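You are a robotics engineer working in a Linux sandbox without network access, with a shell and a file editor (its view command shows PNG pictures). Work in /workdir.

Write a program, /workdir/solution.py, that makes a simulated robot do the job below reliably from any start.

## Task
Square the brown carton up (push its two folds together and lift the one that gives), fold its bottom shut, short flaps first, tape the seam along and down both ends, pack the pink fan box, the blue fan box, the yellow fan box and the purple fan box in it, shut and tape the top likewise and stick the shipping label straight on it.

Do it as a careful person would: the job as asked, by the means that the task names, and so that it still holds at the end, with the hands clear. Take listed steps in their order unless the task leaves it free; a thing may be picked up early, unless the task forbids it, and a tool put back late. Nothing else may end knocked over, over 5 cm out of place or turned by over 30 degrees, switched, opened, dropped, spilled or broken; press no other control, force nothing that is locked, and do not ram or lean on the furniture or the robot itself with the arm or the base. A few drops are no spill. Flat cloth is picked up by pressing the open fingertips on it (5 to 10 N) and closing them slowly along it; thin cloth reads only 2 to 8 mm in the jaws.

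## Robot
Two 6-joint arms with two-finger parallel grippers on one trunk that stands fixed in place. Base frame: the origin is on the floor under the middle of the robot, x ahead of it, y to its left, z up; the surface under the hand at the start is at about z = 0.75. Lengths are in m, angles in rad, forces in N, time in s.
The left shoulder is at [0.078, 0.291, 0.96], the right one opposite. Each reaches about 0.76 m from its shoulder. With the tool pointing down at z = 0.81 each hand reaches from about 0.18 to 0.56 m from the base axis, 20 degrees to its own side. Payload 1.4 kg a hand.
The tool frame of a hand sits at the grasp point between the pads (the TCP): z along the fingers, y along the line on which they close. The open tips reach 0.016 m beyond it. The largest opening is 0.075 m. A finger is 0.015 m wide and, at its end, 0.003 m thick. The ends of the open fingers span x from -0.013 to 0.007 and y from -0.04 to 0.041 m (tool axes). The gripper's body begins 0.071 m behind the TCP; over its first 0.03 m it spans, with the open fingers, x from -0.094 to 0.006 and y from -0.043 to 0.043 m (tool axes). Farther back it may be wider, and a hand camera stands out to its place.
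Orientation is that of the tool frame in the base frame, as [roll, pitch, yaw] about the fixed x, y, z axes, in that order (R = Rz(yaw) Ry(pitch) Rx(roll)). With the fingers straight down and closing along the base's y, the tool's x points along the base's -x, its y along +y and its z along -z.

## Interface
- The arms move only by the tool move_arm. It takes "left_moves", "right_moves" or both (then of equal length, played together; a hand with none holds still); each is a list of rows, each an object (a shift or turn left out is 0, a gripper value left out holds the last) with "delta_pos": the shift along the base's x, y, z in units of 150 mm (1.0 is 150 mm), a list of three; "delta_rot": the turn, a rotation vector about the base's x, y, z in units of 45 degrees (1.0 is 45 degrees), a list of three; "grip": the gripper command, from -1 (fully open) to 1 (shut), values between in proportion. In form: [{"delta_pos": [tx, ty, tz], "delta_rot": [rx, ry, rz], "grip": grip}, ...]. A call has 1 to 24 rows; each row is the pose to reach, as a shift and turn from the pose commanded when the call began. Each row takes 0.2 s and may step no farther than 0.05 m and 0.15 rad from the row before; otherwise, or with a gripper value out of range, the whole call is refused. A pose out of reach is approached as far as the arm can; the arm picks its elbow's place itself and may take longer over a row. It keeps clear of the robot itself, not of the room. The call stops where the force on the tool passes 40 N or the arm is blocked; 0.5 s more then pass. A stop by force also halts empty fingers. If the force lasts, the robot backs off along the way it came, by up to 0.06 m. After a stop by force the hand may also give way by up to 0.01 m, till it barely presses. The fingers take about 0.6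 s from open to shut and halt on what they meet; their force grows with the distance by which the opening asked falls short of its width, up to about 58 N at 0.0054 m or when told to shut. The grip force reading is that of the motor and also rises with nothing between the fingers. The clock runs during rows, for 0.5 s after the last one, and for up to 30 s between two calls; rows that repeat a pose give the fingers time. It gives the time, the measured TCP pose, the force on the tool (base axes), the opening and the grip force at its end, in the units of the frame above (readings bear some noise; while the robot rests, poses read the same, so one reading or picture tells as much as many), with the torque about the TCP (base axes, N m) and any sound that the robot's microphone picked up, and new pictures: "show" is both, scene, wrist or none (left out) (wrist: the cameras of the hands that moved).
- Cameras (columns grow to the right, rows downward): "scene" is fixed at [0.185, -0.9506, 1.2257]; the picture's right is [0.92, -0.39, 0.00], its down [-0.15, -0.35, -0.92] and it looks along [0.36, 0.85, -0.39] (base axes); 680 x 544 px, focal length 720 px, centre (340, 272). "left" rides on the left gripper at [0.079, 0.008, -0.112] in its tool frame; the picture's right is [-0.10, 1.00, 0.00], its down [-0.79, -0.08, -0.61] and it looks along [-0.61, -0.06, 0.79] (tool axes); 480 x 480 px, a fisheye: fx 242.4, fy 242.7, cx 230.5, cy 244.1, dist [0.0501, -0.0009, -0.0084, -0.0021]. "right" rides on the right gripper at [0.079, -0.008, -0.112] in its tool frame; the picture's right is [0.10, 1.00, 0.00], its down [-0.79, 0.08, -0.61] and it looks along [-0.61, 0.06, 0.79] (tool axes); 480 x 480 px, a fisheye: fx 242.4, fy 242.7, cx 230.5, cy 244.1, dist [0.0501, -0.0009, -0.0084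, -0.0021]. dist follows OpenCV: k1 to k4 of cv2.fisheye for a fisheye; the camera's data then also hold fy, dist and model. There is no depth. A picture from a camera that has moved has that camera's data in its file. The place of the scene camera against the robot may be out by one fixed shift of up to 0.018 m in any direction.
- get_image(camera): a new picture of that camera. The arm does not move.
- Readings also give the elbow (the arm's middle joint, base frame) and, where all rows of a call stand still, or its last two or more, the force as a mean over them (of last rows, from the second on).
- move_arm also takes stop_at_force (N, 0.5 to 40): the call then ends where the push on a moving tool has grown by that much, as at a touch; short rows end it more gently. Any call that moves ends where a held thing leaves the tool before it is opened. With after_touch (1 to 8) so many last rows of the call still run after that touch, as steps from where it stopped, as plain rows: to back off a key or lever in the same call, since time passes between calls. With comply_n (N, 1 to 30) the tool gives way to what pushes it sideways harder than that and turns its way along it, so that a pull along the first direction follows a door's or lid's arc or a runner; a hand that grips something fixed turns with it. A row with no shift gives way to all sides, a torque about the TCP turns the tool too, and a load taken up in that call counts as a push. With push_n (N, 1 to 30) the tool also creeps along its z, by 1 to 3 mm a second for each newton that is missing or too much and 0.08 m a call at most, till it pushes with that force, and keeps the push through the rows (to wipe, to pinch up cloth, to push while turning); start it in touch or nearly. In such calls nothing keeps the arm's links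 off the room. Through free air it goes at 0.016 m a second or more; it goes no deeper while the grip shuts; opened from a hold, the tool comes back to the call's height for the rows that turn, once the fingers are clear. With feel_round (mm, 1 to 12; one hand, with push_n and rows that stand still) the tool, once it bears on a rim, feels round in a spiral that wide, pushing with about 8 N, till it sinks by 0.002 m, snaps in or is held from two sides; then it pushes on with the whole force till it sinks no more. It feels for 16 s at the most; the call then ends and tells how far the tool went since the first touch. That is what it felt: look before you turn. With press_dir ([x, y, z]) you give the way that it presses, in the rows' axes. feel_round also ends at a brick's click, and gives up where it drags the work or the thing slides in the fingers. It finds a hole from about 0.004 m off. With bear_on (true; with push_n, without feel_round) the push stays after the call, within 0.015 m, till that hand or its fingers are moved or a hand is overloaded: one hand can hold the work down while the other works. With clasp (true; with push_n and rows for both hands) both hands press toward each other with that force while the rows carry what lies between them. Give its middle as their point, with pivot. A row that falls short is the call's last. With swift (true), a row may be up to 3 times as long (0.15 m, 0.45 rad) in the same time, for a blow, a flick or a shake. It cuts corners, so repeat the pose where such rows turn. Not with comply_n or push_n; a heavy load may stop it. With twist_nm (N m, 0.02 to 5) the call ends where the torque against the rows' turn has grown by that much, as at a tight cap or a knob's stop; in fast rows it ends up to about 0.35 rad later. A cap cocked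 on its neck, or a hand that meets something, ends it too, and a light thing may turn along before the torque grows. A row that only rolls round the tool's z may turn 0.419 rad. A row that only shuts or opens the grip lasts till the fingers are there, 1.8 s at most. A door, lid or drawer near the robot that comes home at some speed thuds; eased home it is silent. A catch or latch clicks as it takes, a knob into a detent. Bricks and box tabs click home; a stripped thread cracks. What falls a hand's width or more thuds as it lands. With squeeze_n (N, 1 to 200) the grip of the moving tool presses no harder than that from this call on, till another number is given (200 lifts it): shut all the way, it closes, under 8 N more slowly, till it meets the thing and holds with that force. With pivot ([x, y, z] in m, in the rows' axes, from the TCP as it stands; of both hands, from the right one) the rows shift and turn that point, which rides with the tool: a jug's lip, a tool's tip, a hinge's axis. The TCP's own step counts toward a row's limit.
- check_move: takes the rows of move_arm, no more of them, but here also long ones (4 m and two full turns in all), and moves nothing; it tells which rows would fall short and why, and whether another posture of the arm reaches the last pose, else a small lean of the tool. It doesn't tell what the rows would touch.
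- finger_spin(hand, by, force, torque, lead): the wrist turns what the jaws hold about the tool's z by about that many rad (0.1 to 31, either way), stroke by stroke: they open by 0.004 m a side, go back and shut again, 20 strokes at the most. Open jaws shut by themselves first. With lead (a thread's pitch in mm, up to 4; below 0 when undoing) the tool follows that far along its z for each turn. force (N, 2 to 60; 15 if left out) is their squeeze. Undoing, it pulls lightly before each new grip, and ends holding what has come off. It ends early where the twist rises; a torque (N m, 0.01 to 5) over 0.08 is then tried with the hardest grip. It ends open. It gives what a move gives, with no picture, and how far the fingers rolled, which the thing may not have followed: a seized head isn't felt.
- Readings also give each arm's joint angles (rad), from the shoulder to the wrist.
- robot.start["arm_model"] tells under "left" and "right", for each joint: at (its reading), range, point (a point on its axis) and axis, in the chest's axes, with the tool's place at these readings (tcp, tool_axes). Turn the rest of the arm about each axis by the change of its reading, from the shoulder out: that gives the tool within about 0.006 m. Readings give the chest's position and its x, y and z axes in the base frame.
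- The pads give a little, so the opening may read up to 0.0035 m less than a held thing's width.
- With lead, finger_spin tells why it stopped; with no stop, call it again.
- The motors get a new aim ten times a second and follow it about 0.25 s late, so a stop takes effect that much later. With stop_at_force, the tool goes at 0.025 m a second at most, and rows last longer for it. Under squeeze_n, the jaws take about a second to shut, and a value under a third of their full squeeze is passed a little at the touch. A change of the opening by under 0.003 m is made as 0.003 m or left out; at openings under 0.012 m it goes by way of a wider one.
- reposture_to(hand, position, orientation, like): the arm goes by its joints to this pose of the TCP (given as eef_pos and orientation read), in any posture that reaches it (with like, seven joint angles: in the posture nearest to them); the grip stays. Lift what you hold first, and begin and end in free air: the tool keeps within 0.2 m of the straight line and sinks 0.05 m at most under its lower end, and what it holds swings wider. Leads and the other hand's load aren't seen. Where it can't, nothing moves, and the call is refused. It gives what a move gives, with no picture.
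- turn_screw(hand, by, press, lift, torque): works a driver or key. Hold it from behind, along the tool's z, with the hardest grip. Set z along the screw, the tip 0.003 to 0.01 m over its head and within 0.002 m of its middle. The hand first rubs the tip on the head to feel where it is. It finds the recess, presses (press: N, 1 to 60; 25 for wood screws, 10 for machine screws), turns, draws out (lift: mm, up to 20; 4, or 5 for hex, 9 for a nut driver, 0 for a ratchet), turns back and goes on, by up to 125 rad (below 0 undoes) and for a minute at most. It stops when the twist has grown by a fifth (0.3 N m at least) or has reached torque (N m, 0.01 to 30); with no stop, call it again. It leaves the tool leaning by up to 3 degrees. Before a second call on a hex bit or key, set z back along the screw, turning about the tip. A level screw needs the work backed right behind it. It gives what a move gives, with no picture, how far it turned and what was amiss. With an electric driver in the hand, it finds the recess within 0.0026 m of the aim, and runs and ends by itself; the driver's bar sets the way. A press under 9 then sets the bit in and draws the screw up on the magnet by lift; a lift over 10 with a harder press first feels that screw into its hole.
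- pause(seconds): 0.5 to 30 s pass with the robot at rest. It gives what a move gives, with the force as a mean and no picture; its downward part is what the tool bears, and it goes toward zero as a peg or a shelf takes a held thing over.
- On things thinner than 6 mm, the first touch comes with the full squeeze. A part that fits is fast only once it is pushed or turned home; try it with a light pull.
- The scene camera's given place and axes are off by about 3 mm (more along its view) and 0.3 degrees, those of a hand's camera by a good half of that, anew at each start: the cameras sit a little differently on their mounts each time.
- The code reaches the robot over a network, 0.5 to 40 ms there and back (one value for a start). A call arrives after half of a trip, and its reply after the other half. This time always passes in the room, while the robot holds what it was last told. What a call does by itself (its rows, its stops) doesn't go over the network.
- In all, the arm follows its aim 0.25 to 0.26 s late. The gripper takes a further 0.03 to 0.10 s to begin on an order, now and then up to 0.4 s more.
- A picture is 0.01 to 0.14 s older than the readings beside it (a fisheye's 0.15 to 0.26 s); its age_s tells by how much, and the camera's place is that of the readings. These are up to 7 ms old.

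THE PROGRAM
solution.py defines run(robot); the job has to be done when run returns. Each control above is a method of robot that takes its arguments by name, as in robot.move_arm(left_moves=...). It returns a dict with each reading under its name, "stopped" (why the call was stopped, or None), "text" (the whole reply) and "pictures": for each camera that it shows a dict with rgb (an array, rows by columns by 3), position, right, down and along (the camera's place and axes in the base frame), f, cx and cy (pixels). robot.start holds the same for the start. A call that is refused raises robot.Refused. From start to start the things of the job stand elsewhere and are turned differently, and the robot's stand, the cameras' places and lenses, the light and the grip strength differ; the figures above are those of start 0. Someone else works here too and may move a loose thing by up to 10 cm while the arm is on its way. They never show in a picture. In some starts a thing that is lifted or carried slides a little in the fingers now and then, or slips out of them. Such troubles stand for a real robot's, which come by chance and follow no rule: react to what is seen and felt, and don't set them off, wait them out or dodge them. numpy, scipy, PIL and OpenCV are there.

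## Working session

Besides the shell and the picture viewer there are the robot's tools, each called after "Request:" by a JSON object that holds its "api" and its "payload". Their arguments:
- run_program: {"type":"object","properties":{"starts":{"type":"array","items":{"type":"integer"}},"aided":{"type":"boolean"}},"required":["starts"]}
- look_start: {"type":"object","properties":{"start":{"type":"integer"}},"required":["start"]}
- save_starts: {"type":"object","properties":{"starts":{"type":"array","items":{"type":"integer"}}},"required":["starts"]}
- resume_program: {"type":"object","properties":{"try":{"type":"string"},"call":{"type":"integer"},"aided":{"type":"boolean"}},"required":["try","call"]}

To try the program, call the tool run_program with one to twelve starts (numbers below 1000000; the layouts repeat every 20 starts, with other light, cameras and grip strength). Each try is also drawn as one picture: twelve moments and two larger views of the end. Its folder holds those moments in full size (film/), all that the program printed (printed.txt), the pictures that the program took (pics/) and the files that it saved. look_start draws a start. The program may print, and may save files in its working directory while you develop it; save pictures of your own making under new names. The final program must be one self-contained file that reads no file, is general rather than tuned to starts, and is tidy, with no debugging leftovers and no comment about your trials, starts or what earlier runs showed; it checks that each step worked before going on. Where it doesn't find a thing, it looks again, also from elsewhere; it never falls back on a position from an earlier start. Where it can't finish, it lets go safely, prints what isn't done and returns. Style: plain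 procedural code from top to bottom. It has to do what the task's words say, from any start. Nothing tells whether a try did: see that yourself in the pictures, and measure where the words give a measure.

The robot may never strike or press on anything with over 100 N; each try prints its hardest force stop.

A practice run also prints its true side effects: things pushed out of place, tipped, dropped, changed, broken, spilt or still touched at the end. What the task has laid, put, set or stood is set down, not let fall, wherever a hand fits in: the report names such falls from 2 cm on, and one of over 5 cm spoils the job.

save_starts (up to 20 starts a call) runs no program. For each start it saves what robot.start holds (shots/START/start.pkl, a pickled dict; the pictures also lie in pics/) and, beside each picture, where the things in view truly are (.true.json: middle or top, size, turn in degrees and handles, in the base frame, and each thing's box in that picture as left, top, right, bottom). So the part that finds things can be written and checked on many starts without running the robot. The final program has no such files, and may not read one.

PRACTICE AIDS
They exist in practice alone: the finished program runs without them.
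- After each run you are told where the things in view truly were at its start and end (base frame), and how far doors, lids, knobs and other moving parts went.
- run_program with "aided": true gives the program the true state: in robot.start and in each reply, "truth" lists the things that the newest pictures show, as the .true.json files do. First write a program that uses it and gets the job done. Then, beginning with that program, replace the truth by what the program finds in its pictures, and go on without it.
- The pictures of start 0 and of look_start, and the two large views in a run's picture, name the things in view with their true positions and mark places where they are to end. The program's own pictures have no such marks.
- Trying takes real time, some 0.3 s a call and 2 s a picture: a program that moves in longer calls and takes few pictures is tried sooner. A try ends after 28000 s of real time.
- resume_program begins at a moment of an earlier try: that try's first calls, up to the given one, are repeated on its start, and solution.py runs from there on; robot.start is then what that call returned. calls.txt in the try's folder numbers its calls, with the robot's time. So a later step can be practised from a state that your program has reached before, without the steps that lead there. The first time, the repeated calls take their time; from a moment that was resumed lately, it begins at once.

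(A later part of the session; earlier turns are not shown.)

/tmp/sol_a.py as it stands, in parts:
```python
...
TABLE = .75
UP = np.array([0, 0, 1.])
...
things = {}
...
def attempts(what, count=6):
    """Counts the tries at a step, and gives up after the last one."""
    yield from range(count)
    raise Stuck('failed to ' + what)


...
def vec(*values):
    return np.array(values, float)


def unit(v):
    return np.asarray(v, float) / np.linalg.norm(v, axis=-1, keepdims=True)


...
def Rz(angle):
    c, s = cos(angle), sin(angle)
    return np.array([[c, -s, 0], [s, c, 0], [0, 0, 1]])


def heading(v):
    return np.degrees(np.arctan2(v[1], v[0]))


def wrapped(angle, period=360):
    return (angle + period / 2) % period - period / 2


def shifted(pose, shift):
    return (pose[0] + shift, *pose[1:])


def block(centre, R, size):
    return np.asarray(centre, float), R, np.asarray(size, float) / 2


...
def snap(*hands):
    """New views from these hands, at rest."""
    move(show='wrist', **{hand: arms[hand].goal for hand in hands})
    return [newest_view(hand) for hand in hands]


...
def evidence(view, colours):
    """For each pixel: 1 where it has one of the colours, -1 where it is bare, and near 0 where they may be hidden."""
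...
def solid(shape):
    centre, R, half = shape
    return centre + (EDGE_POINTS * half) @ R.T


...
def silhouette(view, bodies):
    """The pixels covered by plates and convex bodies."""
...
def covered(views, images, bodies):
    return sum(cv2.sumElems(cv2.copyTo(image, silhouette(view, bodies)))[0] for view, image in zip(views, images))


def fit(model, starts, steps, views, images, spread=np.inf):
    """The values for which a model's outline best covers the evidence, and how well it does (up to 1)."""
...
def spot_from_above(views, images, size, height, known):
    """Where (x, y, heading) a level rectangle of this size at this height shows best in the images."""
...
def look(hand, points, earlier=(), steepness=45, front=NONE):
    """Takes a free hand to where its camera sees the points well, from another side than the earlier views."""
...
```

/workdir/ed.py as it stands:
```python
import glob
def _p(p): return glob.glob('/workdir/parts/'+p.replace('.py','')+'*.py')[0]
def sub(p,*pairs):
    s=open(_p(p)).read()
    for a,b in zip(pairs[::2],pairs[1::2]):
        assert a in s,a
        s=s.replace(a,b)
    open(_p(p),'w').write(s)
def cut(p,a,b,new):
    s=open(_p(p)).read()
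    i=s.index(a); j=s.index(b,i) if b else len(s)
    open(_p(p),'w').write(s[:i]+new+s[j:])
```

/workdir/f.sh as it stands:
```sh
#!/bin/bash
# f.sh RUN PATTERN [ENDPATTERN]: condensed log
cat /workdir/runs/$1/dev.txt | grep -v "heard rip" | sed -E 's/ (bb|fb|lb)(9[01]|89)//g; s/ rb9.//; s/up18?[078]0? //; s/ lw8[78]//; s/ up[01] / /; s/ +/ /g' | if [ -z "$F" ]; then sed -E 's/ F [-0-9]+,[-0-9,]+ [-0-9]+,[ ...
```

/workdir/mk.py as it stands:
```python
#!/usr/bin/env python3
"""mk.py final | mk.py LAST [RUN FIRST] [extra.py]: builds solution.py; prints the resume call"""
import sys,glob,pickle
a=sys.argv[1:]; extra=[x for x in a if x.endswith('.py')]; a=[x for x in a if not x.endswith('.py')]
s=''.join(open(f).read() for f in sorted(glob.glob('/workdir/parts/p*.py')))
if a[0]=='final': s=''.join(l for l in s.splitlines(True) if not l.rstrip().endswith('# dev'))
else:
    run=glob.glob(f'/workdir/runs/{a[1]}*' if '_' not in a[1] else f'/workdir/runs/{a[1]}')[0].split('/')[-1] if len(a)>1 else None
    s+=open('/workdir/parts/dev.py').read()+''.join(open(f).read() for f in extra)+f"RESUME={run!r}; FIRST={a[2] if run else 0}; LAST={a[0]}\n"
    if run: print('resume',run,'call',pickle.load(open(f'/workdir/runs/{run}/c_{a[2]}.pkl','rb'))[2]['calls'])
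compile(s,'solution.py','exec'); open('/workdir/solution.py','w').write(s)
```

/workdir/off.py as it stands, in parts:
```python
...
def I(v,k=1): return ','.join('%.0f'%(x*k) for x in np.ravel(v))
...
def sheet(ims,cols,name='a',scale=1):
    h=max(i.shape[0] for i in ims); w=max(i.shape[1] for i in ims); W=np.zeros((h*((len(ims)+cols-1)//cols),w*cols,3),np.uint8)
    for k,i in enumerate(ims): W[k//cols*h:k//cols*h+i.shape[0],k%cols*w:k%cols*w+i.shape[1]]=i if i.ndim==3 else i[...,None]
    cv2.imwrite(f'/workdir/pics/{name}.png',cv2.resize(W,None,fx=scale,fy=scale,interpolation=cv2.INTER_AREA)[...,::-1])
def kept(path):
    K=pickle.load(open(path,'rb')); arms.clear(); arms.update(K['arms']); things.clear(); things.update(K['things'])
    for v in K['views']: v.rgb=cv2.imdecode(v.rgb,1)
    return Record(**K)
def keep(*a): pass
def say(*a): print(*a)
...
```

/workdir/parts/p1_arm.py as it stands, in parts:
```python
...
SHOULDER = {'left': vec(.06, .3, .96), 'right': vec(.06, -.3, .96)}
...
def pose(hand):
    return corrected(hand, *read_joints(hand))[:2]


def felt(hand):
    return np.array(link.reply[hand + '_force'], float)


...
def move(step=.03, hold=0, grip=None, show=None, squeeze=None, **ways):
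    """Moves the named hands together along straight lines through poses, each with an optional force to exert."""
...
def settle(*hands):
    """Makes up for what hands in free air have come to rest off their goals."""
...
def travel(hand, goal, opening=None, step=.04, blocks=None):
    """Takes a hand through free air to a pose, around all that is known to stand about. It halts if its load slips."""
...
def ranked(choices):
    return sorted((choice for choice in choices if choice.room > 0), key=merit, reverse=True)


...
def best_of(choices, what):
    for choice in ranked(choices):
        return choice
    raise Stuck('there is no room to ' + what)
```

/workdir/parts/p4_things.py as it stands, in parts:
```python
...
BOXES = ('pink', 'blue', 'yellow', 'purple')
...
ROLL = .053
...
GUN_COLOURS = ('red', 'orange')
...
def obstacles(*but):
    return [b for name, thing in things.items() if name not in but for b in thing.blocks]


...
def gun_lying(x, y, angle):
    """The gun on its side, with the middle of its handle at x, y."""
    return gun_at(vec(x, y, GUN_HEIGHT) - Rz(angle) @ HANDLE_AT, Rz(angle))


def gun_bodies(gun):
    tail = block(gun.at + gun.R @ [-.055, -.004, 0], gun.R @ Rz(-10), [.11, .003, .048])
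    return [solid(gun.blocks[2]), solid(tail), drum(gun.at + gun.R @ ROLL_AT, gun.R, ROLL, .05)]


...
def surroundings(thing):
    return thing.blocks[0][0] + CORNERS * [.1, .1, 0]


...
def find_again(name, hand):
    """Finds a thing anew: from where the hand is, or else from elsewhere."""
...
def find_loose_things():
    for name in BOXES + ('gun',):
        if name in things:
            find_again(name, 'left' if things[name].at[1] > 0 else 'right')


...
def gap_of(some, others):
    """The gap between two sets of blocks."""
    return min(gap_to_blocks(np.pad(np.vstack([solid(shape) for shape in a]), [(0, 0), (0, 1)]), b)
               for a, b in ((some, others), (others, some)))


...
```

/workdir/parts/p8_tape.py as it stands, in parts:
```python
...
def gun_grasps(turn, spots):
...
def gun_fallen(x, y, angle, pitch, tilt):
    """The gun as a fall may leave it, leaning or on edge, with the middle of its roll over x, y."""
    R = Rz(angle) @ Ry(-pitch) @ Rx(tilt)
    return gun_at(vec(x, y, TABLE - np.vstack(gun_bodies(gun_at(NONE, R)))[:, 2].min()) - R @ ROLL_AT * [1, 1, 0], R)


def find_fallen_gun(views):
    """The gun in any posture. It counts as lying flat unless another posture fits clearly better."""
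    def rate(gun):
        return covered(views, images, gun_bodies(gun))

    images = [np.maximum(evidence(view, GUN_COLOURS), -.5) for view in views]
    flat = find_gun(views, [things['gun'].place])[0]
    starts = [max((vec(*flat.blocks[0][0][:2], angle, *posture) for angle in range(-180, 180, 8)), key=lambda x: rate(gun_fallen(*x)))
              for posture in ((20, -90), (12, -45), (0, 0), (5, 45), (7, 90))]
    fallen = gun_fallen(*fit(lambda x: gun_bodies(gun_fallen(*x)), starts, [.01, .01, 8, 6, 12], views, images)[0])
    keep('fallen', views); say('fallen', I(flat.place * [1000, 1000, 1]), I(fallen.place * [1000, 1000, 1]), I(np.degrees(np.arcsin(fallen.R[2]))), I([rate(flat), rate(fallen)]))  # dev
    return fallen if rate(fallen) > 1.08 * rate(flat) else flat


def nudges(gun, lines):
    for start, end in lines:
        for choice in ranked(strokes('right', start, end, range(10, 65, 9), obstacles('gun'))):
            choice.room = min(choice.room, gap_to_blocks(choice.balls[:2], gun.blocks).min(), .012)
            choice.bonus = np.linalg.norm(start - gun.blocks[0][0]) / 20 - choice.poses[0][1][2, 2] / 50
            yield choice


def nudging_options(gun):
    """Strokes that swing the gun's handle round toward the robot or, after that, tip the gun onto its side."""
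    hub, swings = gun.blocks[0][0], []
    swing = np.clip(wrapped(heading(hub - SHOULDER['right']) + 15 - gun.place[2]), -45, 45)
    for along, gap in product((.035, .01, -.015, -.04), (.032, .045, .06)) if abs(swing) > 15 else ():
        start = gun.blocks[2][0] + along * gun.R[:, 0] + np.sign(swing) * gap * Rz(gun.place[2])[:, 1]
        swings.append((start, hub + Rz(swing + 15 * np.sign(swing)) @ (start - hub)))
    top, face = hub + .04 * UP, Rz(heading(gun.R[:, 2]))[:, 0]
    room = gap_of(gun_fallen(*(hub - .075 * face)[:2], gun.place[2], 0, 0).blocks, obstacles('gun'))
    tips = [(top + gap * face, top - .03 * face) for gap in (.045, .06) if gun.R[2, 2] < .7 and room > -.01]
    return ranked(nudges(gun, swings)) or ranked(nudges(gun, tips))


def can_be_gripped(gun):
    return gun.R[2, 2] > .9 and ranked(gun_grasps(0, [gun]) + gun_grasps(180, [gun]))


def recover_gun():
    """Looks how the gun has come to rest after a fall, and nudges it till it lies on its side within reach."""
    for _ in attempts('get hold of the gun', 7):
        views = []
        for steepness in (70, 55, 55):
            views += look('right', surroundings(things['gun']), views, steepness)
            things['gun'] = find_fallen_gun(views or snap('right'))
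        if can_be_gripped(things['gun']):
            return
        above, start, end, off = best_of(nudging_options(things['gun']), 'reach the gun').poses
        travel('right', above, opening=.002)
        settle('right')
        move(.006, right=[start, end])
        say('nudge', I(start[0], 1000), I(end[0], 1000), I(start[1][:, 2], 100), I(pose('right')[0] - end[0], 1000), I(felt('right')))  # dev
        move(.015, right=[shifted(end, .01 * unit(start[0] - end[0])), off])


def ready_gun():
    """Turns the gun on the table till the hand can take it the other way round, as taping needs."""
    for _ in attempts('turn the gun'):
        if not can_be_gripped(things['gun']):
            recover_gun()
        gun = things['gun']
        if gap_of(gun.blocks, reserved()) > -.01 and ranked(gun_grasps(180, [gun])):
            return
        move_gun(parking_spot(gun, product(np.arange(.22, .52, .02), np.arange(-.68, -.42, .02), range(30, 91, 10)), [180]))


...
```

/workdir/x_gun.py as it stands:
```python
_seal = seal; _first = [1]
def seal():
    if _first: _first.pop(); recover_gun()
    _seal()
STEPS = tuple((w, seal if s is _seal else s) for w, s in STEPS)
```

```bash
cd /workdir; W=150 ./f.sh 076_start225 "==" | grep -v "^#[0-9]* -\?1[0-9][0-9],"; ./mk.py 13 074_start200 12 x_gun.py
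```

```text
#204 == 7 seal t=413
#206 fallen 667,-566,97 660,-560,98 -0,10,80 3055,3105
#208 fallen 667,-570,97 670,-573,99 2,6,84 8288,8490
#210 fallen 667,-571,97 667,-571,97 1,6,83 13990,14206
#214 nudge 728,-579,779 561,-599,779 76,-32,-57 16,0,19 2,1,1
#217 fallen 564,-583,49 562,-582,48 1,4,86 7810,7889
#219 fallen 565,-584,50 566,-583,50 3,3,86 13122,13298
#221 fallen 562,-581,48 563,-581,47 1,-1,88 19833,19971
#230 seen 414,-164,887 y42 s89 90,90,90,90 0.97 C 399,-166,886 y42/0 rb102
#234 again gun 1 0.82 -14,-3,1
#238 again gun 2 0.31 -12,-1,-1
#240 again gun 3 0.38 -12,-0,-3
#242 again gun 4 0.46 -8,1,-3
#244 again gun 5 0.51 -6,1,-3
#251 again gun 1 0.87 16,-1,3
#253 pick gun 12,-9,30 -2,1,4 13
#257 fallen 625,-598,47 625,-592,54 12,19,67 8657,9220
#259 fallen 621,-605,63 564,-582,46 6,-13,76 8358,9514
#261 fallen 565,-580,47 565,-582,48 6,-13,76 15769,16417
#264 again gun 1 0.51 -44,-6,3
#266 again gun 2 0.27 -32,2,1
#268 again gun 3 0.26 -28,3,-3
#270 again gun 4 0.32 -20,6,-8
#272 again gun 5 0.34 -19,6,-7
#274 TROUBLE failed to find the gun seal:2473 seal:1976 take_gun:1856 ready_gun:1835 move_gun:1762 relocate:1214 fetch:1111 find_again:1071
#290 seen 407,-159,887 y43 s89 55,90,57,90 0.96 C 394,-164,886 y42/0 bb54 fb53 rb101
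#291 again pink 1 0.79 -4,4,-7
#292 again blue 1 0.86 2,4,-3
#293 again yellow 1 0.74 6,-4,14
#294 again purple 1 0.00 129,-72,53
#296 again purple 2 0.58 -1,-4,-1
#297 again gun 1 0.61 112,-8,55
#299 again gun 2 0.59 -2,-5,3
#307 seen 407,-161,887 y43 s89 55,90,57,90 0.96 C 394,-164,886 y42/0 bb54 fb53 rb101
#307 fold left (0.02, (25, 8), (-45, -36), -90) 52
#307 fold right (0.03, (42, 42), (-15, -15), 150) 48
#316 0 100 d14,-3,-1 d-2,1,8 C 397,-140,886 y41/0 bb60 fb60 rb101
#317 0 95 d6,-1,-6 d-1,1,7 C 397,-140,886 y41/0 bb72 fb63 rb101
#318 0 80 d3,-0,-13 d-0,1,7 C 397,-140,886 y41/0 bb83 fb63 rb101
#319 0 80 d5,2,-14 d-0,2,7 C 397,-140,886 y41/0 bb88 fb64 rb101
#320 0 80 d7,2,-11 d0,1,5 C 397,-140,886 y41/0 fb65 rb101
#321 0 80 d8,2,-5 d0,2,6 C 397,-140,886 y41/0 fb65 rb101
#322 0 82 d9,2,1 d1,3,6 C 397,-140,886 y41/0 fb65 rb101
#324 0 100 d8,0,4 d-3,2,1 C 396,-140,886 y41/0 fb53 lb92 rb101
#325 0 93 d5,0,4 d1,-3,-3 C 395,-142,886 y41/0 fb53 lb92 rb101
#326 0 82 d4,0,5 d0,-3,-4 C 394,-142,886 y41/0 fb63 lb92 rb101
#327 0 80 d3,1,4 d1,-3,-3 C 394,-142,886 y41/0 fb70 lb92 rb101
#328 0 80 d4,-1,6 d-1,-0,-2 C 394,-143,886 y41/0 fb76 lb92 rb101
#329 0 80 d4,2,2 d-1,-1,-1 C 394,-143,886 y41/0 fb82 lb92 rb101
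#330 0 80 d2,-0,5 d-1,0,-0 C 394,-143,886 y41/0 lb93 rb101
#331 spread d12,-0,1 d-0,-3,1 C 395,-141,886 y41/0 lb93 rb101
#332 straddle d10,-2,6 d-1,-2,-1 C 395,-141,886 y41/0 lb93 rb101
#333 alone d10,-1,5 d-1,3,1 C 395,-141,886 y41/0 lb93 rb101
#341 seen 408,-136,887 y42 s89 90,90,90,90 0.96 C 395,-142,886 y41/0 lb92 rb101
#342 STOP stopped in row 22 (right hand): the arm was blocked; the commanded pose is now the measured one
#349 again gun 1 0.91 8,5,-2
#352 pick gun 15,-5,15 0,0,2 1
#356 fallen 578,-582,47 574,-584,49 12,-30,57 6410,6400
#358 fallen 570,-584,47 572,-587,49 4,-2,86 12509,12612
#360 fallen 567,-584,47 572,-587,49 2,3,86 19093,19441
#366 nudge 584,-654,779 452,-518,779 39,-26,-88 6,-3,5 0,-1,1
#369 fallen 496,-499,-0 498,-499,-0 1,-3,87 7279,7347
#371 fallen 495,-499,-0 496,-499,-0 3,-2,86 14232,14369
#373 fallen 496,-498,0 495,-498,-0 2,-4,85 23263,23582
#376 again gun 1 0.90 0,2,-0
#378 pick gun -1,0,1 -1,-1,1 55
#385 down gun 260,-680,30 2,-2,5 -0,0,-4
#389 again gun 1 0.90 1,1,-1
#394 again gun 1 0.80 -1,-3,1
#397 pick gun -0,0,0 1,0,0 48
#405 lean 20 21,-2,-1 0.99 h-4,-6,11
#411 hold ('-20', -140, 68, 60, '88') 22
#412 off d6,9,-8 d-1,-6,-6 C 396,-146,886 y40/0 rb101
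#424 heard snap
#428 free d2,13,-2 d2,-0,-2 C 396,-146,886 y41/0 rb101
#435 down gun 260,-683,30 2,-1,7 0,-0,-3
#439 again gun 1 0.83 7,-1,3
#447 seen 410,-145,887 y40 s89 90,90,90,90 0.87 C 396,-146,886 y41/0 rb101
#448 tape seam 100
#450 tape left 100
#453 tape right 100
#453 END t=927
resume 074_start200 call 641
```

Request:
{"api": "resume_program", "payload": {"try": "074_start200", "call": 641, "aided": true}}

```text
start 200: the program ran to its end; ended at 1765 s after 216 calls; force stops 0; side effects: none; picture: runs/077_start200/film.png
truly, at the start (base frame, m): brown carton middle [0.32, -0.072, 0.752], turned -89.0 degrees; pink fan box middle [0.319, 0.108, 0.77], turned -3.0 degrees; brown carton inside top [0.275, -0.072, 0.838], turned -89.0 degrees; blue fan box middle [0.286, 0.208, 0.77], turned -5.0 degrees; yellow fan box middle [0.575, 0.018, 0.77], turned 71.0 degrees; purple fan box middle [0.529, 0.16, 0.77], turned 161.0 degrees; shipping label middle [0.677, -0.366, 0.825], turned -119.0 degrees; brown carton back wall middle [0.321, -0.242, 0.762], turned to 178.0 degrees (shut 90.0, open 0.0); brown carton left wall middle [0.319, -0.037, 0.759], turned to 2.0 degrees (shut 90.0, open 0.0); brown carton front bottom flap middle [0.226, -0.073, 0.752], turned to 0.0 degrees (shut 90.0, open 0.0); brown carton left bottom flap middle [0.229, -0.038, 0.759], turned to 0.0 degrees (shut 90.0, open 0.0); brown carton back bottom flap middle [0.228, -0.243, 0.762], turned to 0.0 degrees (shut 90.0, open 0.0); brown carton front top flap middle [0.413, -0.071, 0.752], turned to 0.0 degrees (shut 90.0, open 0.0); brown carton left top flap middle [0.409, -0.036, 0.759], turned to 0.0 degrees (shut 90.0, open 0.0); brown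 carton back top flap middle [0.415, -0.241, 0.762], turned to 0.0 degrees (shut 90.0, open 0.0); brown carton right wall middle [0.322, -0.277, 0.755], turned to 2.0 degrees (shut 90.0, open 0.0)
truly, at the end (base frame, m): brown carton middle [0.355, -0.189, 0.802], turned 121.0 degrees; blue fan box middle [0.443, -0.173, 0.777], turned 31.0 degrees; yellow fan box middle [0.413, -0.131, 0.776], turned 31.0 degrees; purple fan box middle [0.444, -0.178, 0.817], turned 31.0 degrees; shipping label middle [0.677, -0.366, 0.825], turned -119.0 degrees; brown carton right top flap middle [0.388, -0.073, 0.849], turned to 90.2 degrees (shut 90.0, open 0.0); brown carton back top flap middle [0.47, -0.111, 0.879], turned to 53.4 degrees (shut 90.0, open 0.0); brown carton front top flap middle [0.382, -0.173, 0.883], turned to 46.8 degrees (shut 90.0, open 0.0); brown carton right wall middle [0.364, -0.037, 0.802], turned to 87.7 degrees (shut 90.0, open 0.0); red tape gun middle [0.403, -0.724, 0.779], turned 178.0 degrees; brown carton back wall middle [0.5, -0.093, 0.802], turned to 92.3 degrees (shut 90.0, open 0.0); small pink plug middle [0.275, -0.764, 0.754], turned 0.0 degrees; small black plug middle [0.315, -0.769, 0.754], turned -1.0 degrees; brown carton left top flap middle [0.467, -0.209, 0.85], turned to 88.8 degrees (shut 90.0, open 0.0); small white plug middle [0.364, -0.794, 0.754], turned -2.0 degrees; brown carton front bottom flap middle [0.392, -0.167, 0.752], turned to 90.0 degrees (shut 90.0, open 0.0)
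truly, parts that move: brown carton back wall turns from 90 (shut) to 0 (open) degrees: 178 at the start, 45 to 178 on the way, 92.3 at the end; brown carton left wall turns from 90 (shut) to 0 (open) degrees: 2 at the start, 2 to 135 on the way, 87.7 at the end; brown carton front bottom flap turns from 90 (shut) to 0 (open) degrees: 0 at the start, -2 to 90.3 on the way, 90 at the end; brown carton left bottom flap turns from 90 (shut) to 0 (open) degrees: 0 at the start, 0 to 148.2 on the way, 89.7 at the end; brown carton back bottom flap turns from 90 (shut) to 0 (open) degrees: 0 at the start, -1.8 to 90.5 on the way, 90 at the end; brown carton front top flap turns from 90 (shut) to 0 (open) degrees: 0 at the start, -107 to 90.3 on the way, 46.8 at the end; brown carton left top flap turns from 90 (shut) to 0 (open) degrees: 0 at the start, 0 to 97.5 on the way, 88.8 at the end; brown carton back top flap turns from 90 (shut) to 0 (open) degrees: 0 at the start, -0.6 to 90.3 on the way, 53.4 at the end
Trouble: there is no room to reach the gun
Trouble: failed to find the gun
Trouble: failed to find the gun
Trouble: there is no room to reach the gun
```

```bash
cd /workdir; W=150 ./f.sh 077_start200 "==" | grep -v "^#[0-9]* -\?1[0-9][0-9],"
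```

```text
#641 == 12 seal t=1315
#643 fallen 554,-410,-52 556,-413,-52 -2,-2,87 3286,3320
#645 fallen 544,-410,-60 539,-399,-57 2,76,-14 5465,7147
#647 fallen 540,-404,-60 537,-397,-64 2,78,12 5718,7243
#653 nudge 573,-335,795 434,-445,795 17,-1,-98 -1,1,-2 -0,0,-0
#656 fallen 519,-371,-67 513,-360,-63 -9,-70,18 2770,4442
#658 fallen 542,-421,-70 533,-389,-67 -4,86,2 4783,7192
#660 fallen 520,-377,-59 614,-583,111 7,82,2 4577,11204
#666 nudge 675,-575,768 527,-614,768 55,-25,-80 11,-3,9 4,-3,1
#669 fallen 411,-384,-76 501,-613,111 6,83,3 2641,6065
#671 fallen 433,-437,-61 433,-453,-65 1,-42,48 7222,8606
#673 fallen 755,-248,94 750,-274,82 12,-21,66 1288,1562
#673 TROUBLE there is no room to reach the gun seal:2472 recover_gun:1819
#689 seen 404,-167,803 y39 s93 54,90,48,90 0.96 C 412,-160,802 y-140/0 bt53 ft47 lt89 rt90
#690 again gun 1 0.00 -148,-331,-70
#692 again gun 2 0.86 -324,-176,-163
#701 seen 405,-169,803 y39 s93 54,90,47,90 0.96 C 412,-160,802 y-140/0 old bt53 ft47 lt89 rt90
#701 fold left (0.02, (25, 8), (-30, -36), -90) 50
#701 fold right (0.01, (42, 42), (-30, -30), 150) 49
#708 0 100 d9,-1,-3 d-5,5,1 C 420,-150,802 y-144/0 old bt60 ft57 lt89 rt90
#709 0 80 d-0,2,-11 d-4,5,2 C 420,-150,802 y-144/0 old bt74 ft58 lt89 rt90
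#710 0 80 d-2,6,-17 d-1,4,2 C 420,-150,802 y-144/0 old bt82 ft58 lt89 rt90
#711 0 80 d-2,7,-18 d-1,4,2 C 420,-150,802 y-144/0 old bt88 ft58 lt90 rt90
#712 0 80 d2,3,-12 d-1,5,2 C 420,-150,802 y-144/0 old bt90 ft58 lt90 rt90
#713 0 80 d3,5,-6 d-1,3,2 C 420,-150,802 y-144/0 old bt90 ft58 lt90 rt90
#714 0 81 d2,5,1 d-1,3,2 C 420,-150,802 y-144/0 old bt90 ft58 lt90 rt90
#716 0 100 d3,3,4 d-1,3,2 C 420,-150,802 y-144/0 old bt90 ft47 lt90 rt90
#717 0 88 d0,4,1 d3,-5,-3 C 420,-150,802 y-144/0 old bt90 ft50 lt90 rt90
#718 0 80 d2,2,4 d5,-3,-7 C 420,-150,802 y-144/0 bt90 ft61 lt90 rt90
#719 0 80 d1,3,2 d4,-5,-6 C 420,-150,802 y-144/0 bt90 ft69 lt90 rt90
#720 0 80 d2,3,3 d3,-5,-4 C 420,-150,802 y-144/0 bt90 ft76 lt90 rt90
#721 0 80 d2,3,3 d1,-5,-2 C 420,-150,802 y-144/0 bt90 ft84 lt90 rt90
#722 0 81 d3,4,1 d0,-3,1 C 420,-150,802 y-144/0 bt90 ft90 lt90 rt90
#723 spread d9,10,-2 d0,-5,1 C 420,-150,802 y-144/0 bt90 ft90 lt90 rt90
#724 straddle d6,10,0 d1,-5,1 C 420,-150,802 y-144/0 bt90 ft90 lt90 rt90
#725 alone d6,7,2 d-2,1,-5 C 420,-150,802 y-144/0 old bt90 ft90 lt90 rt90
#733 seen 414,-158,803 y35 s93 90,90,90,90 0.97 C 420,-150,802 y-144/0 old bt90 ft90 lt90 rt90
#736 again gun 1 0.66 30,-25,7
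#738 again gun 2 0.45 25,-25,5
#740 again gun 3 0.35 25,-24,12
#742 again gun 4 0.17 5,33,7
#744 again gun 5 0.04 30,-23,17
#746 TROUBLE failed to find the gun seal:2473 seal:1976 take_gun:1856 ready_gun:1835 move_gun:1762 relocate:1214 fetch:1111 find_again:1071
#762 seen 412,-157,803 y34 s93 54,90,50,90 0.95 C 420,-150,802 y-144/0 bt53 ft47 lt89 rt90
#763 again gun 1 0.00 -65,12,29
#765 again gun 2 0.38 13,-5,23
#767 again gun 3 0.17 8,-10,16
#769 again gun 4 0.19 77,-157,184
#771 again gun 5 0.15 76,-158,184
#773 TROUBLE failed to find the gun let_go:2376 find_loose_things:1083 find_again:1071
#781 seen 412,-158,803 y35 s93 54,90,48,90 0.95 C 420,-150,802 y-144/0 bt53 ft47 lt89 rt90
#781 fold left (0.02, (25, 8), (-30, -36), -90) 36
#781 fold right (0.01, (42, 42), (-30, -30), 150) 69
#789 0 100 d12,-2,-1 d-5,3,1 C 428,-141,802 y-149/0 bt58 ft60 lt89 rt90
#790 0 80 d1,4,-10 d-1,2,1 C 428,-141,802 y-149/0 old bt71 ft62 lt89 rt90
#791 0 80 d0,2,-13 d1,3,2 C 428,-141,802 y-149/0 old bt81 ft62 lt89 rt90
#792 0 80 d1,3,-15 d2,-0,3 C 428,-141,802 y-149/0 old bt88 ft62 lt90 rt90
#793 0 80 d3,6,-14 d1,1,3 C 428,-141,802 y-149/0 old bt90 ft62 lt90 rt90
#794 0 80 d4,4,-6 d1,0,2 C 428,-141,802 y-149/0 old bt90 ft62 lt90 rt90
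#795 0 82 d5,3,1 d1,0,2 C 428,-141,802 y-149/0 old bt90 ft62 lt90 rt90
#797 0 100 d3,2,3 d0,-0,-0 C 428,-141,802 y-149/0 old bt90 ft47 lt90 rt90
#798 0 88 d3,3,2 d3,-3,-4 C 428,-141,802 y-149/0 old bt90 ft52 lt90 rt90
#799 0 80 d3,4,1 d3,-4,-8 C 428,-141,802 y-149/0 bt90 ft63 lt90 rt90
#800 0 80 d4,2,3 d2,-5,-6 C 428,-141,802 y-149/0 bt90 ft70 lt90 rt90
#801 0 80 d4,3,2 d1,-7,-5 C 428,-141,802 y-149/0 bt90 ft77 lt90 rt90
#802 0 80 d1,2,2 d-0,-8,-2 C 428,-141,802 y-149/0 bt90 ft84 lt90 rt90
#803 0 82 d2,1,4 d-1,-6,1 C 428,-141,802 y-149/0 bt90 ft90 lt90 rt90
#804 spread d9,9,-2 d-1,-6,1 C 428,-141,802 y-149/0 bt90 ft90 lt90 rt90
#805 straddle d7,4,7 d-1,-6,0 C 428,-141,802 y-149/0 bt90 ft90 lt90 rt90
#806 alone d8,5,3 d-1,0,-5 C 428,-141,802 y-149/0 old bt90 ft90 lt90 rt90
#814 seen 421,-151,803 y30 s93 90,90,90,90 0.98 C 428,-141,802 y-149/0 old bt90 ft90 lt90 rt90
#819 again gun 1 0.78 6,-141,35
#821 again gun 2 0.59 104,-218,226
#823 fallen 531,-674,140 529,-671,141 -0,4,86 5145,5259
#825 fallen 530,-671,141 533,-670,143 0,0,90 10841,10937
#827 fallen 528,-672,141 530,-666,144 0,4,86 17460,17833
#831 nudge 521,-625,779 453,-712,779 8,-46,-88 8,13,-7 2,1,1
#834 fallen 485,-719,179 481,-719,178 2,12,78 5200,5555
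#836 fallen 482,-720,179 481,-720,179 3,12,78 11224,11830
#838 fallen 482,-720,-180 476,-719,180 2,15,75 16543,17386
#838 TROUBLE there is no room to reach the gun seal:2473 seal:1976 take_gun:1856 ready_gun:1831 recover_gun:1819
#854 seen 420,-150,803 y31 s93 94,90,46,90 0.95 C 428,-141,802 y-149/0 old bt53 ft47 lt89 rt90
#855 again gun 1 0.00 -47,55,-0
#857 again gun 2 0.76 4,-3,356
#857 FAIL
#857 END t=1765
```

```bash
cd /workdir; rm -f pics/a.png; cat > e7.py <<'E'
from off import *
ims=[]
for f in ['076_start225/k0244_gun','077_start200/k0647_fallen','077_start200/k0660_fallen','077_start200/k0673_fallen','077_start200/k0692_gun']:
    K=kept(f'runs/{f}.pkl'); t=K.T['red tape gun']; print(f,t['call'],t['centre'],t['yaw'],t['tilt'],t['handles'])
    ims+=[v.rgb for v in K.views][-1 if '692' in f else 0:]
sheet(ims,5,scale=.6)
E
python3 e7.py
```

```text
076_start225/k0244_gun 234 [0.597, -0.51, 0.779] 47.0 0 [[0.546, -0.59, 0.779]]
077_start200/k0647_fallen 541 [0.302, -0.596, 0.779] 31.0 0 [[0.232, -0.659, 0.779]]
077_start200/k0660_fallen 652 [0.593, -0.498, 0.796] 112.0 90 [[0.628, -0.582, 0.768]]
077_start200/k0673_fallen 667 [0.482, -0.529, 0.796] 113.0 90 [[0.517, -0.613, 0.768]]
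077_start200/k0692_gun 683 [0.482, -0.529, 0.796] 113.0 90 [[0.517, -0.613, 0.768]]
```

View /workdir/pics/a.png

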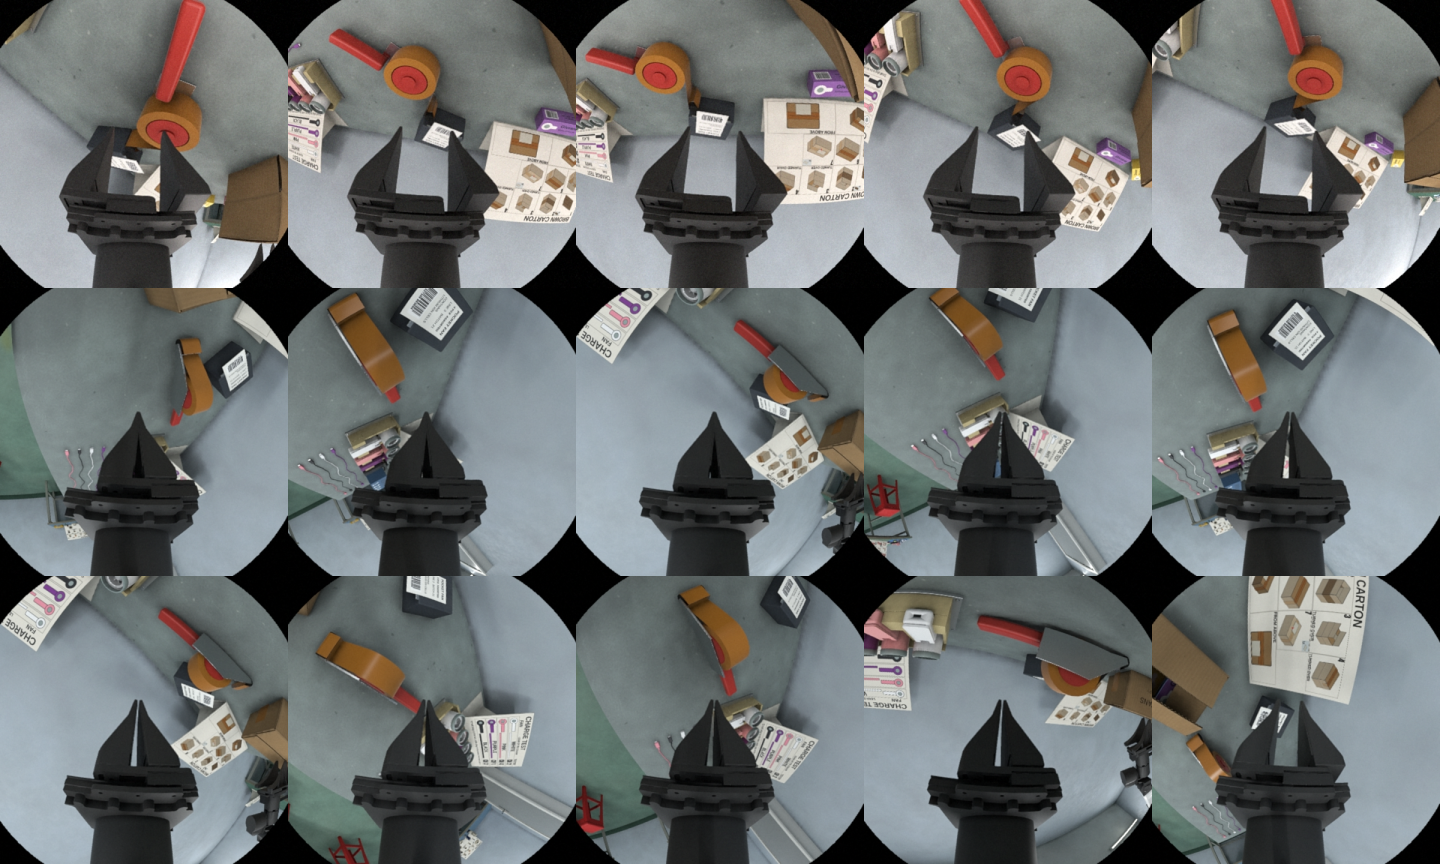

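```bash
cd /workdir; rm -f pics/a.png; python3 - <<'E'
from ed import *
cut('p8','def find_fallen_gun','def nudges','''def find_fallen_gun(views):
    """The gun in any posture; the red of its handle tells which way it points. It lies flat unless that fits clearly worse."""
    def bodies(gun):
        return gun_bodies(gun) + [solid(block(gun.at + gun.R @ [-.04, .066, 0], gun.R @ Rz(-42), [.105, .003, .048]))]

    def pointed(posture):
        return max((vec(*roll_at, angle, *posture) for angle in range(-180, 180, 8)),
                   key=lambda x: covered(views, reds, gun_bodies(gun_fallen(*x))[:1]))

    images = [np.maximum(evidence(view, GUN_COLOURS), -.5) for view in views]
    reds = [np.maximum(evidence(view, ['red']), -.1) for view in views]
    roll_at = spot_from_above(views, images, (.08, .08), TABLE + ROLL, [things['gun'].place])[:2]
    starts = [pointed(posture) for posture in ((0, 0), (20, -90), (12, -45), (5, 45), (7, 90))]
    flat = gun_lying(*fit(lambda x: bodies(gun_lying(*x)), [gun_fallen(*starts[0]).place], [.01, .01, 8], views, images)[0])
    fallen = gun_fallen(*fit(lambda x: bodies(gun_fallen(*x)), starts, [.01, .01, 8, 6, 12], views, images)[0])
    keep('fallen', views); say('fallen', I(flat.place * [1000, 1000, 1]), I(fallen.place * [1000, 1000, 1]), I(np.degrees(np.arcsin(fallen.R[2]))), I([covered(views, images, bodies(g)) for g in (flat, fallen)]))  # dev
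    return fallen if covered(views, images, bodies(fallen)) > 1.08 * covered(views, images, bodies(flat)) else flat


def see_gun():
    views = []
    for steepness in (70, 55, 55):
        views += look('right', surroundings(things['gun']), views, steepness) or snap('right')
        things['gun'] = find_fallen_gun(views)
    return things['gun']


''')
cut('p8','def nudging_options','def ready_gun','''def nudging_options(gun):
    """Strokes that tip the gun onto its side where it has room to fall, or else swing its handle toward the robot."""
    hub, face, tips, swings = gun.blocks[0][0], Rz(heading(gun.R[:, 2]))[:, 0], [], []
    tipped = gun_fallen(*(hub - .075 * face)[:2], gun.place[2], 0, 0)
    near = np.linalg.norm((tipped.blocks[2][0] - SHOULDER['right'])[:2]) < .63
    if gun.R[2, 2] < .7 and near and gap_of(tipped.blocks, obstacles('gun')) > -.01:
        tips = [(hub + .04 * UP + gap * face, hub + .04 * UP - .03 * face) for gap in (.045, .06)]
    swing = np.clip(wrapped(heading(hub - SHOULDER['right']) + 15 - gun.place[2]), -45, 45)
    for along, gap in product((.035, .01, -.015, -.04), (.032, .045, .06)) if abs(swing) > 15 else ():
        start = gun.blocks[2][0] + along * gun.R[:, 0] + np.sign(swing) * gap * Rz(gun.place[2])[:, 1]
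        swings.append((start, hub + Rz(swing + 15 * np.sign(swing)) @ (start - hub)))
    return ranked(nudges(gun, tips)) or ranked(nudges(gun, swings))


def room_to_grip(gun):
    return max(choice.room for turn in (0, 180) for choice in gun_grasps(turn, [gun])) if gun.R[2, 2] > .9 else 0


def recover_gun():
    """Looks how the gun has come to rest after a fall, and nudges it till it lies on its side within easy reach."""
    for _ in attempts('get hold of the gun', 7):
        gun = see_gun()
        options = nudging_options(gun) if room_to_grip(gun) < .02 else []
        if room_to_grip(gun) > 0 and not options:
            return
        above, start, end, off = best_of(options, 'reach the gun').poses
        travel('right', above, opening=.002)
        settle('right')
        move(.006, right=[start, end])
        say('nudge', I(start[0], 1000), I(end[0], 1000), I(start[1][:, 2], 100), I(pose('right')[0] - end[0], 1000), I(felt('right')))  # dev
        move(.015, right=[shifted(end, .01 * unit(start[0] - end[0])), off])


''')
sub('p8',"if not can_be_gripped(things['gun']):","if room_to_grip(things['gun']) <= 0:")
sub('p4','''    for name in BOXES + ('gun',):
        if name in things:
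            find_again(name, 'left' if things[name].at[1] > 0 else 'right')
''','''    if 'gun' in things:
        see_gun()
    for name in BOXES:
        if name in things:
            find_again(name, 'left' if things[name].at[1] > 0 else 'right')
''')
E
cat > e7.py <<'E'
from off import *
ims=[]
for f in ['runs/066_start110/k0419_gun.pkl','runs/072_start169/k0235_gun.pkl','runs/074_start200/k0643_gun.pkl']+sorted(glob.glob('runs/07[67]*/k*_fallen.pkl'))[::-1]:
    K=kept(f); print(f[5:-4],len(K.views),end=' '); g=find_fallen_gun(K.views)
    if any(k in f for k in ('k0647','k0673','k0235')):
      for v in K.views[:3]:
        im=v.rgb.copy(); s=silhouette(v,gun_bodies(g)+[solid(block(g.at + g.R @ [-.04, .066, 0], g.R @ Rz(-42), [.105, .003, .048]))]); im[cv2.morphologyEx(s,cv2.MORPH_GRADIENT,np.ones((2,2)))>0]=(0,255,255); ims.append(im[:300])
sheet(ims,3,scale=.8)
for f in sorted(glob.glob('runs/07[35]*/k*_gun.pkl')):
    K=kept(f)
    if len(K.views)>1: print(f[5:-8],len(K.views),end=' '); g=find_fallen_gun(K.views); things['gun']=g; print('      room',I(room_to_grip(g),1000))
E
python3 e7.py | tr -s ' ' | paste -sd' ' | sed 's/ 0\([67][0-9]_start\)/\n0\1/g'
```

```text
066_start110/k0419_gun 2 fallen 484,-606,46 488,-588,68 20,-63,18 3666,4216
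072_start169/k0235_gun 4 fallen 747,-569,112 718,-547,123 19,-58,25 7059,7958
074_start200/k0643_gun 2 fallen 612,-580,69 614,-585,109 7,71,18 4356,5262
077_start200/k0838_fallen 3 fallen 485,-721,178 481,-720,179 2,13,77 16175,17051
077_start200/k0836_fallen 2 fallen 487,-723,177 487,-721,175 2,12,77 10872,11525
077_start200/k0834_fallen 1 fallen 484,-720,177 482,-721,176 3,11,78 5190,5541
077_start200/k0827_fallen 3 fallen 531,-675,139 531,-675,140 1,3,87 17284,17437
077_start200/k0825_fallen 2 fallen 534,-678,139 533,-676,140 1,1,88 10467,10585
077_start200/k0823_fallen 1 fallen 529,-672,139 531,-673,142 3,6,83 4918,5183
077_start200/k0673_fallen 3 fallen 741,-254,92 797,-251,-174 9,29,59 1308,1927
077_start200/k0671_fallen 2 fallen 494,-589,101 504,-613,112 8,81,4 5782,11611
077_start200/k0669_fallen 1 fallen 495,-602,101 500,-615,112 -1,86,3 2845,5876
077_start200/k0660_fallen 3 fallen 611,-586,99 613,-584,111 7,82,2 4919,10842
077_start200/k0658_fallen 2 fallen 615,-586,102 626,-610,112 8,82,1 4105,8230
077_start200/k0656_fallen 1 fallen 603,-555,103 612,-579,112 9,80,4 2739,4808
077_start200/k0647_fallen 3 fallen 605,-586,89 613,-585,111 7,83,1 3850,10431
077_start200/k0645_fallen 2 fallen 623,-597,105 619,-597,111 7,83,1 3026,8088
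077_start200/k0643_fallen 1 fallen 580,-626,61 664,-548,132 9,61,27 1414,3269
076_start225/k0373_fallen 3 fallen 494,-499,-0 495,-499,-0 1,-3,87 23285,23469
076_start225/k0371_fallen 2 fallen 494,-499,-0 496,-499,-1 1,-1,89 14012,14148
076_start225/k0369_fallen 1 fallen 494,-498,-1 495,-498,-1 -1,-4,86 7063,7181
076_start225/k0360_fallen 3 fallen 567,-585,46 570,-587,48 2,-0,88 18660,18939
076_start225/k0358_fallen 2 fallen 571,-584,46 572,-586,46 1,-1,88 12309,12394
076_start225/k0356_fallen 1 fallen 576,-582,45 569,-581,42 -3,-11,78 6315,6403
076_start225/k0261_fallen 3 fallen 563,-580,45 562,-584,47 5,-8,80 15558,16048
076_start225/k0259_fallen 2 fallen 625,-602,57 540,-564,47 -28,60,11 8274,10468
076_start225/k0257_fallen 1 fallen 625,-597,47 615,-592,47 -3,18,71 8761,9248
076_start225/k0221_fallen 3 fallen 562,-581,47 563,-582,48 2,-2,87 19552,19682
076_start225/k0219_fallen 2 fallen 560,-580,47 567,-583,49 1,1,88 12934,13062
076_start225/k0217_fallen 1 fallen 560,-581,47 570,-585,51 2,2,87 7734,7818
076_start225/k0210_fallen 3 fallen 665,-572,95 669,-571,96 1,3,87 13716,13887
076_start225/k0208_fallen 2 fallen 667,-575,96 670,-575,96 3,1,87 8105,8262
076_start225/k0206_fallen 1 fallen 663,-571,93 634,-550,108 12,-78,1 3086,2943
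073_start183/k0676 2 fallen 205,-578,30 207,-580,31 2,4,86 20361,20337  room 43
073_start185/k0452 2 fallen 260,-693,29 262,-694,37 13,-34,52 3860,4163  room 53
073_start185/k0760 2 fallen 537,-722,48 537,-721,47 -2,-0,88 10032,10157  room -73
073_start185/k0792 2 fallen 543,-725,52 528,-739,71 20,-66,-13 4663,4780  room -84
073_start185/k0811 2 fallen 542,-726,51 536,-722,57 14,-42,45 4693,4872  room -82
073_start185/k0830 2 fallen 543,-727,52 528,-737,73 21,-63,-16 4671,4742  room -85
073_start188/k0228 2 fallen 246,-560,35 248,-559,36 0,-3,87 21721,21853  room 60
073_start191/k0098 2 fallen 351,-481,8 352,-482,9 4,-2,86 7709,7747  room 43
073_start191/k0119 2 fallen 353,-478,8 354,-476,7 -1,-6,84 6631,6734  room 44
073_start198/k0098 2 fallen 461,-540,32 460,-543,33 5,-8,81 18953,19130  room 47
073_start198/k0613 2 fallen 467,-546,33 443,-520,19 -18,-11,69 7908,7999  room 38
073_start198/k0763 2 fallen 470,-547,33 471,-546,32 0,-0,90 5503,5579  room 33
073_start198/k0790 2 fallen 472,-548,35 474,-549,35 2,1,88 6509,6545  room 32
073_start198/k0904 2 fallen 475,-557,36 476,-556,37 1,1,89 4642,4715  room 26
075_start220/k0400 2 fallen 221,-668,31 218,-668,30 -1,-5,85 4788,4839  room 53
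075_start220/k0423 2 fallen 221,-670,31 223,-670,32 1,-1,88 4832,4890  room 52
075_start220/k0448 2 fallen 221,-666,29 221,-670,33 4,-5,83 4764,4822  room 55
075_start221/k0115 2 fallen 270,-510,10 266,-510,9 1,-12,78 12615,12764  room 80
075_start221/k0148 2 fallen 270,-511,10 267,-509,9 -1,-11,79 12169,12393  room 81
075_start225/k0206 2 fallen 658,-570,94 665,-570,97 2,9,81 4307,4434  room -121
075_start225/k0288 2 fallen 667,-575,96 669,-574,96 2,-0,88 5895,5969  room -135
075_start225/k0344 2 fallen 661,-579,93 654,-570,101 12,-41,46 5083,5374  room -128
075_start226/k0654 2 fallen 214,-620,30 216,-622,31 0,-6,84 20213,20454  room 51
075_start226/k0734 2 fallen 327,-508,19 328,-509,19 -0,0,90 17941,18167  room 90
075_start228/k0306 2 fallen 217,-555,30 222,-561,34 4,-3,85 6044,6203  room 60
075_start228/k0436 2 fallen 222,-563,33 222,-564,35 3,-1,87 6070,6224  room 56
075_start228/k0552 2 fallen 221,-568,37 225,-569,38 3,-2,86 7038,7181  room 51
075_start230/k0096 2 fallen 387,-474,-0 384,-476,1 5,-9,80 16795,17032  room 87
075_start230/k0645 2 fallen 240,-586,35 238,-584,33 0,3,87 18158,18200  room 39
075_start231/k0103 2 fallen 356,-482,6 358,-485,7 2,-1,88 8268,8333  room 35
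075_start231/k0140 2 fallen 357,-483,8 358,-484,8 -2,0,88 6628,6654  room 37
075_start231/k0173 2 fallen 357,-484,7 360,-486,8 1,-1,88 6292,6351  room 36
075_start231/k0229 2 fallen 357,-482,6 353,-479,5 -5,-13,76 5839,5902  room 35
075_start231/k0268 2 fallen 359,-487,8 353,-478,4 -5,-11,78 5849,5917  room 34
```

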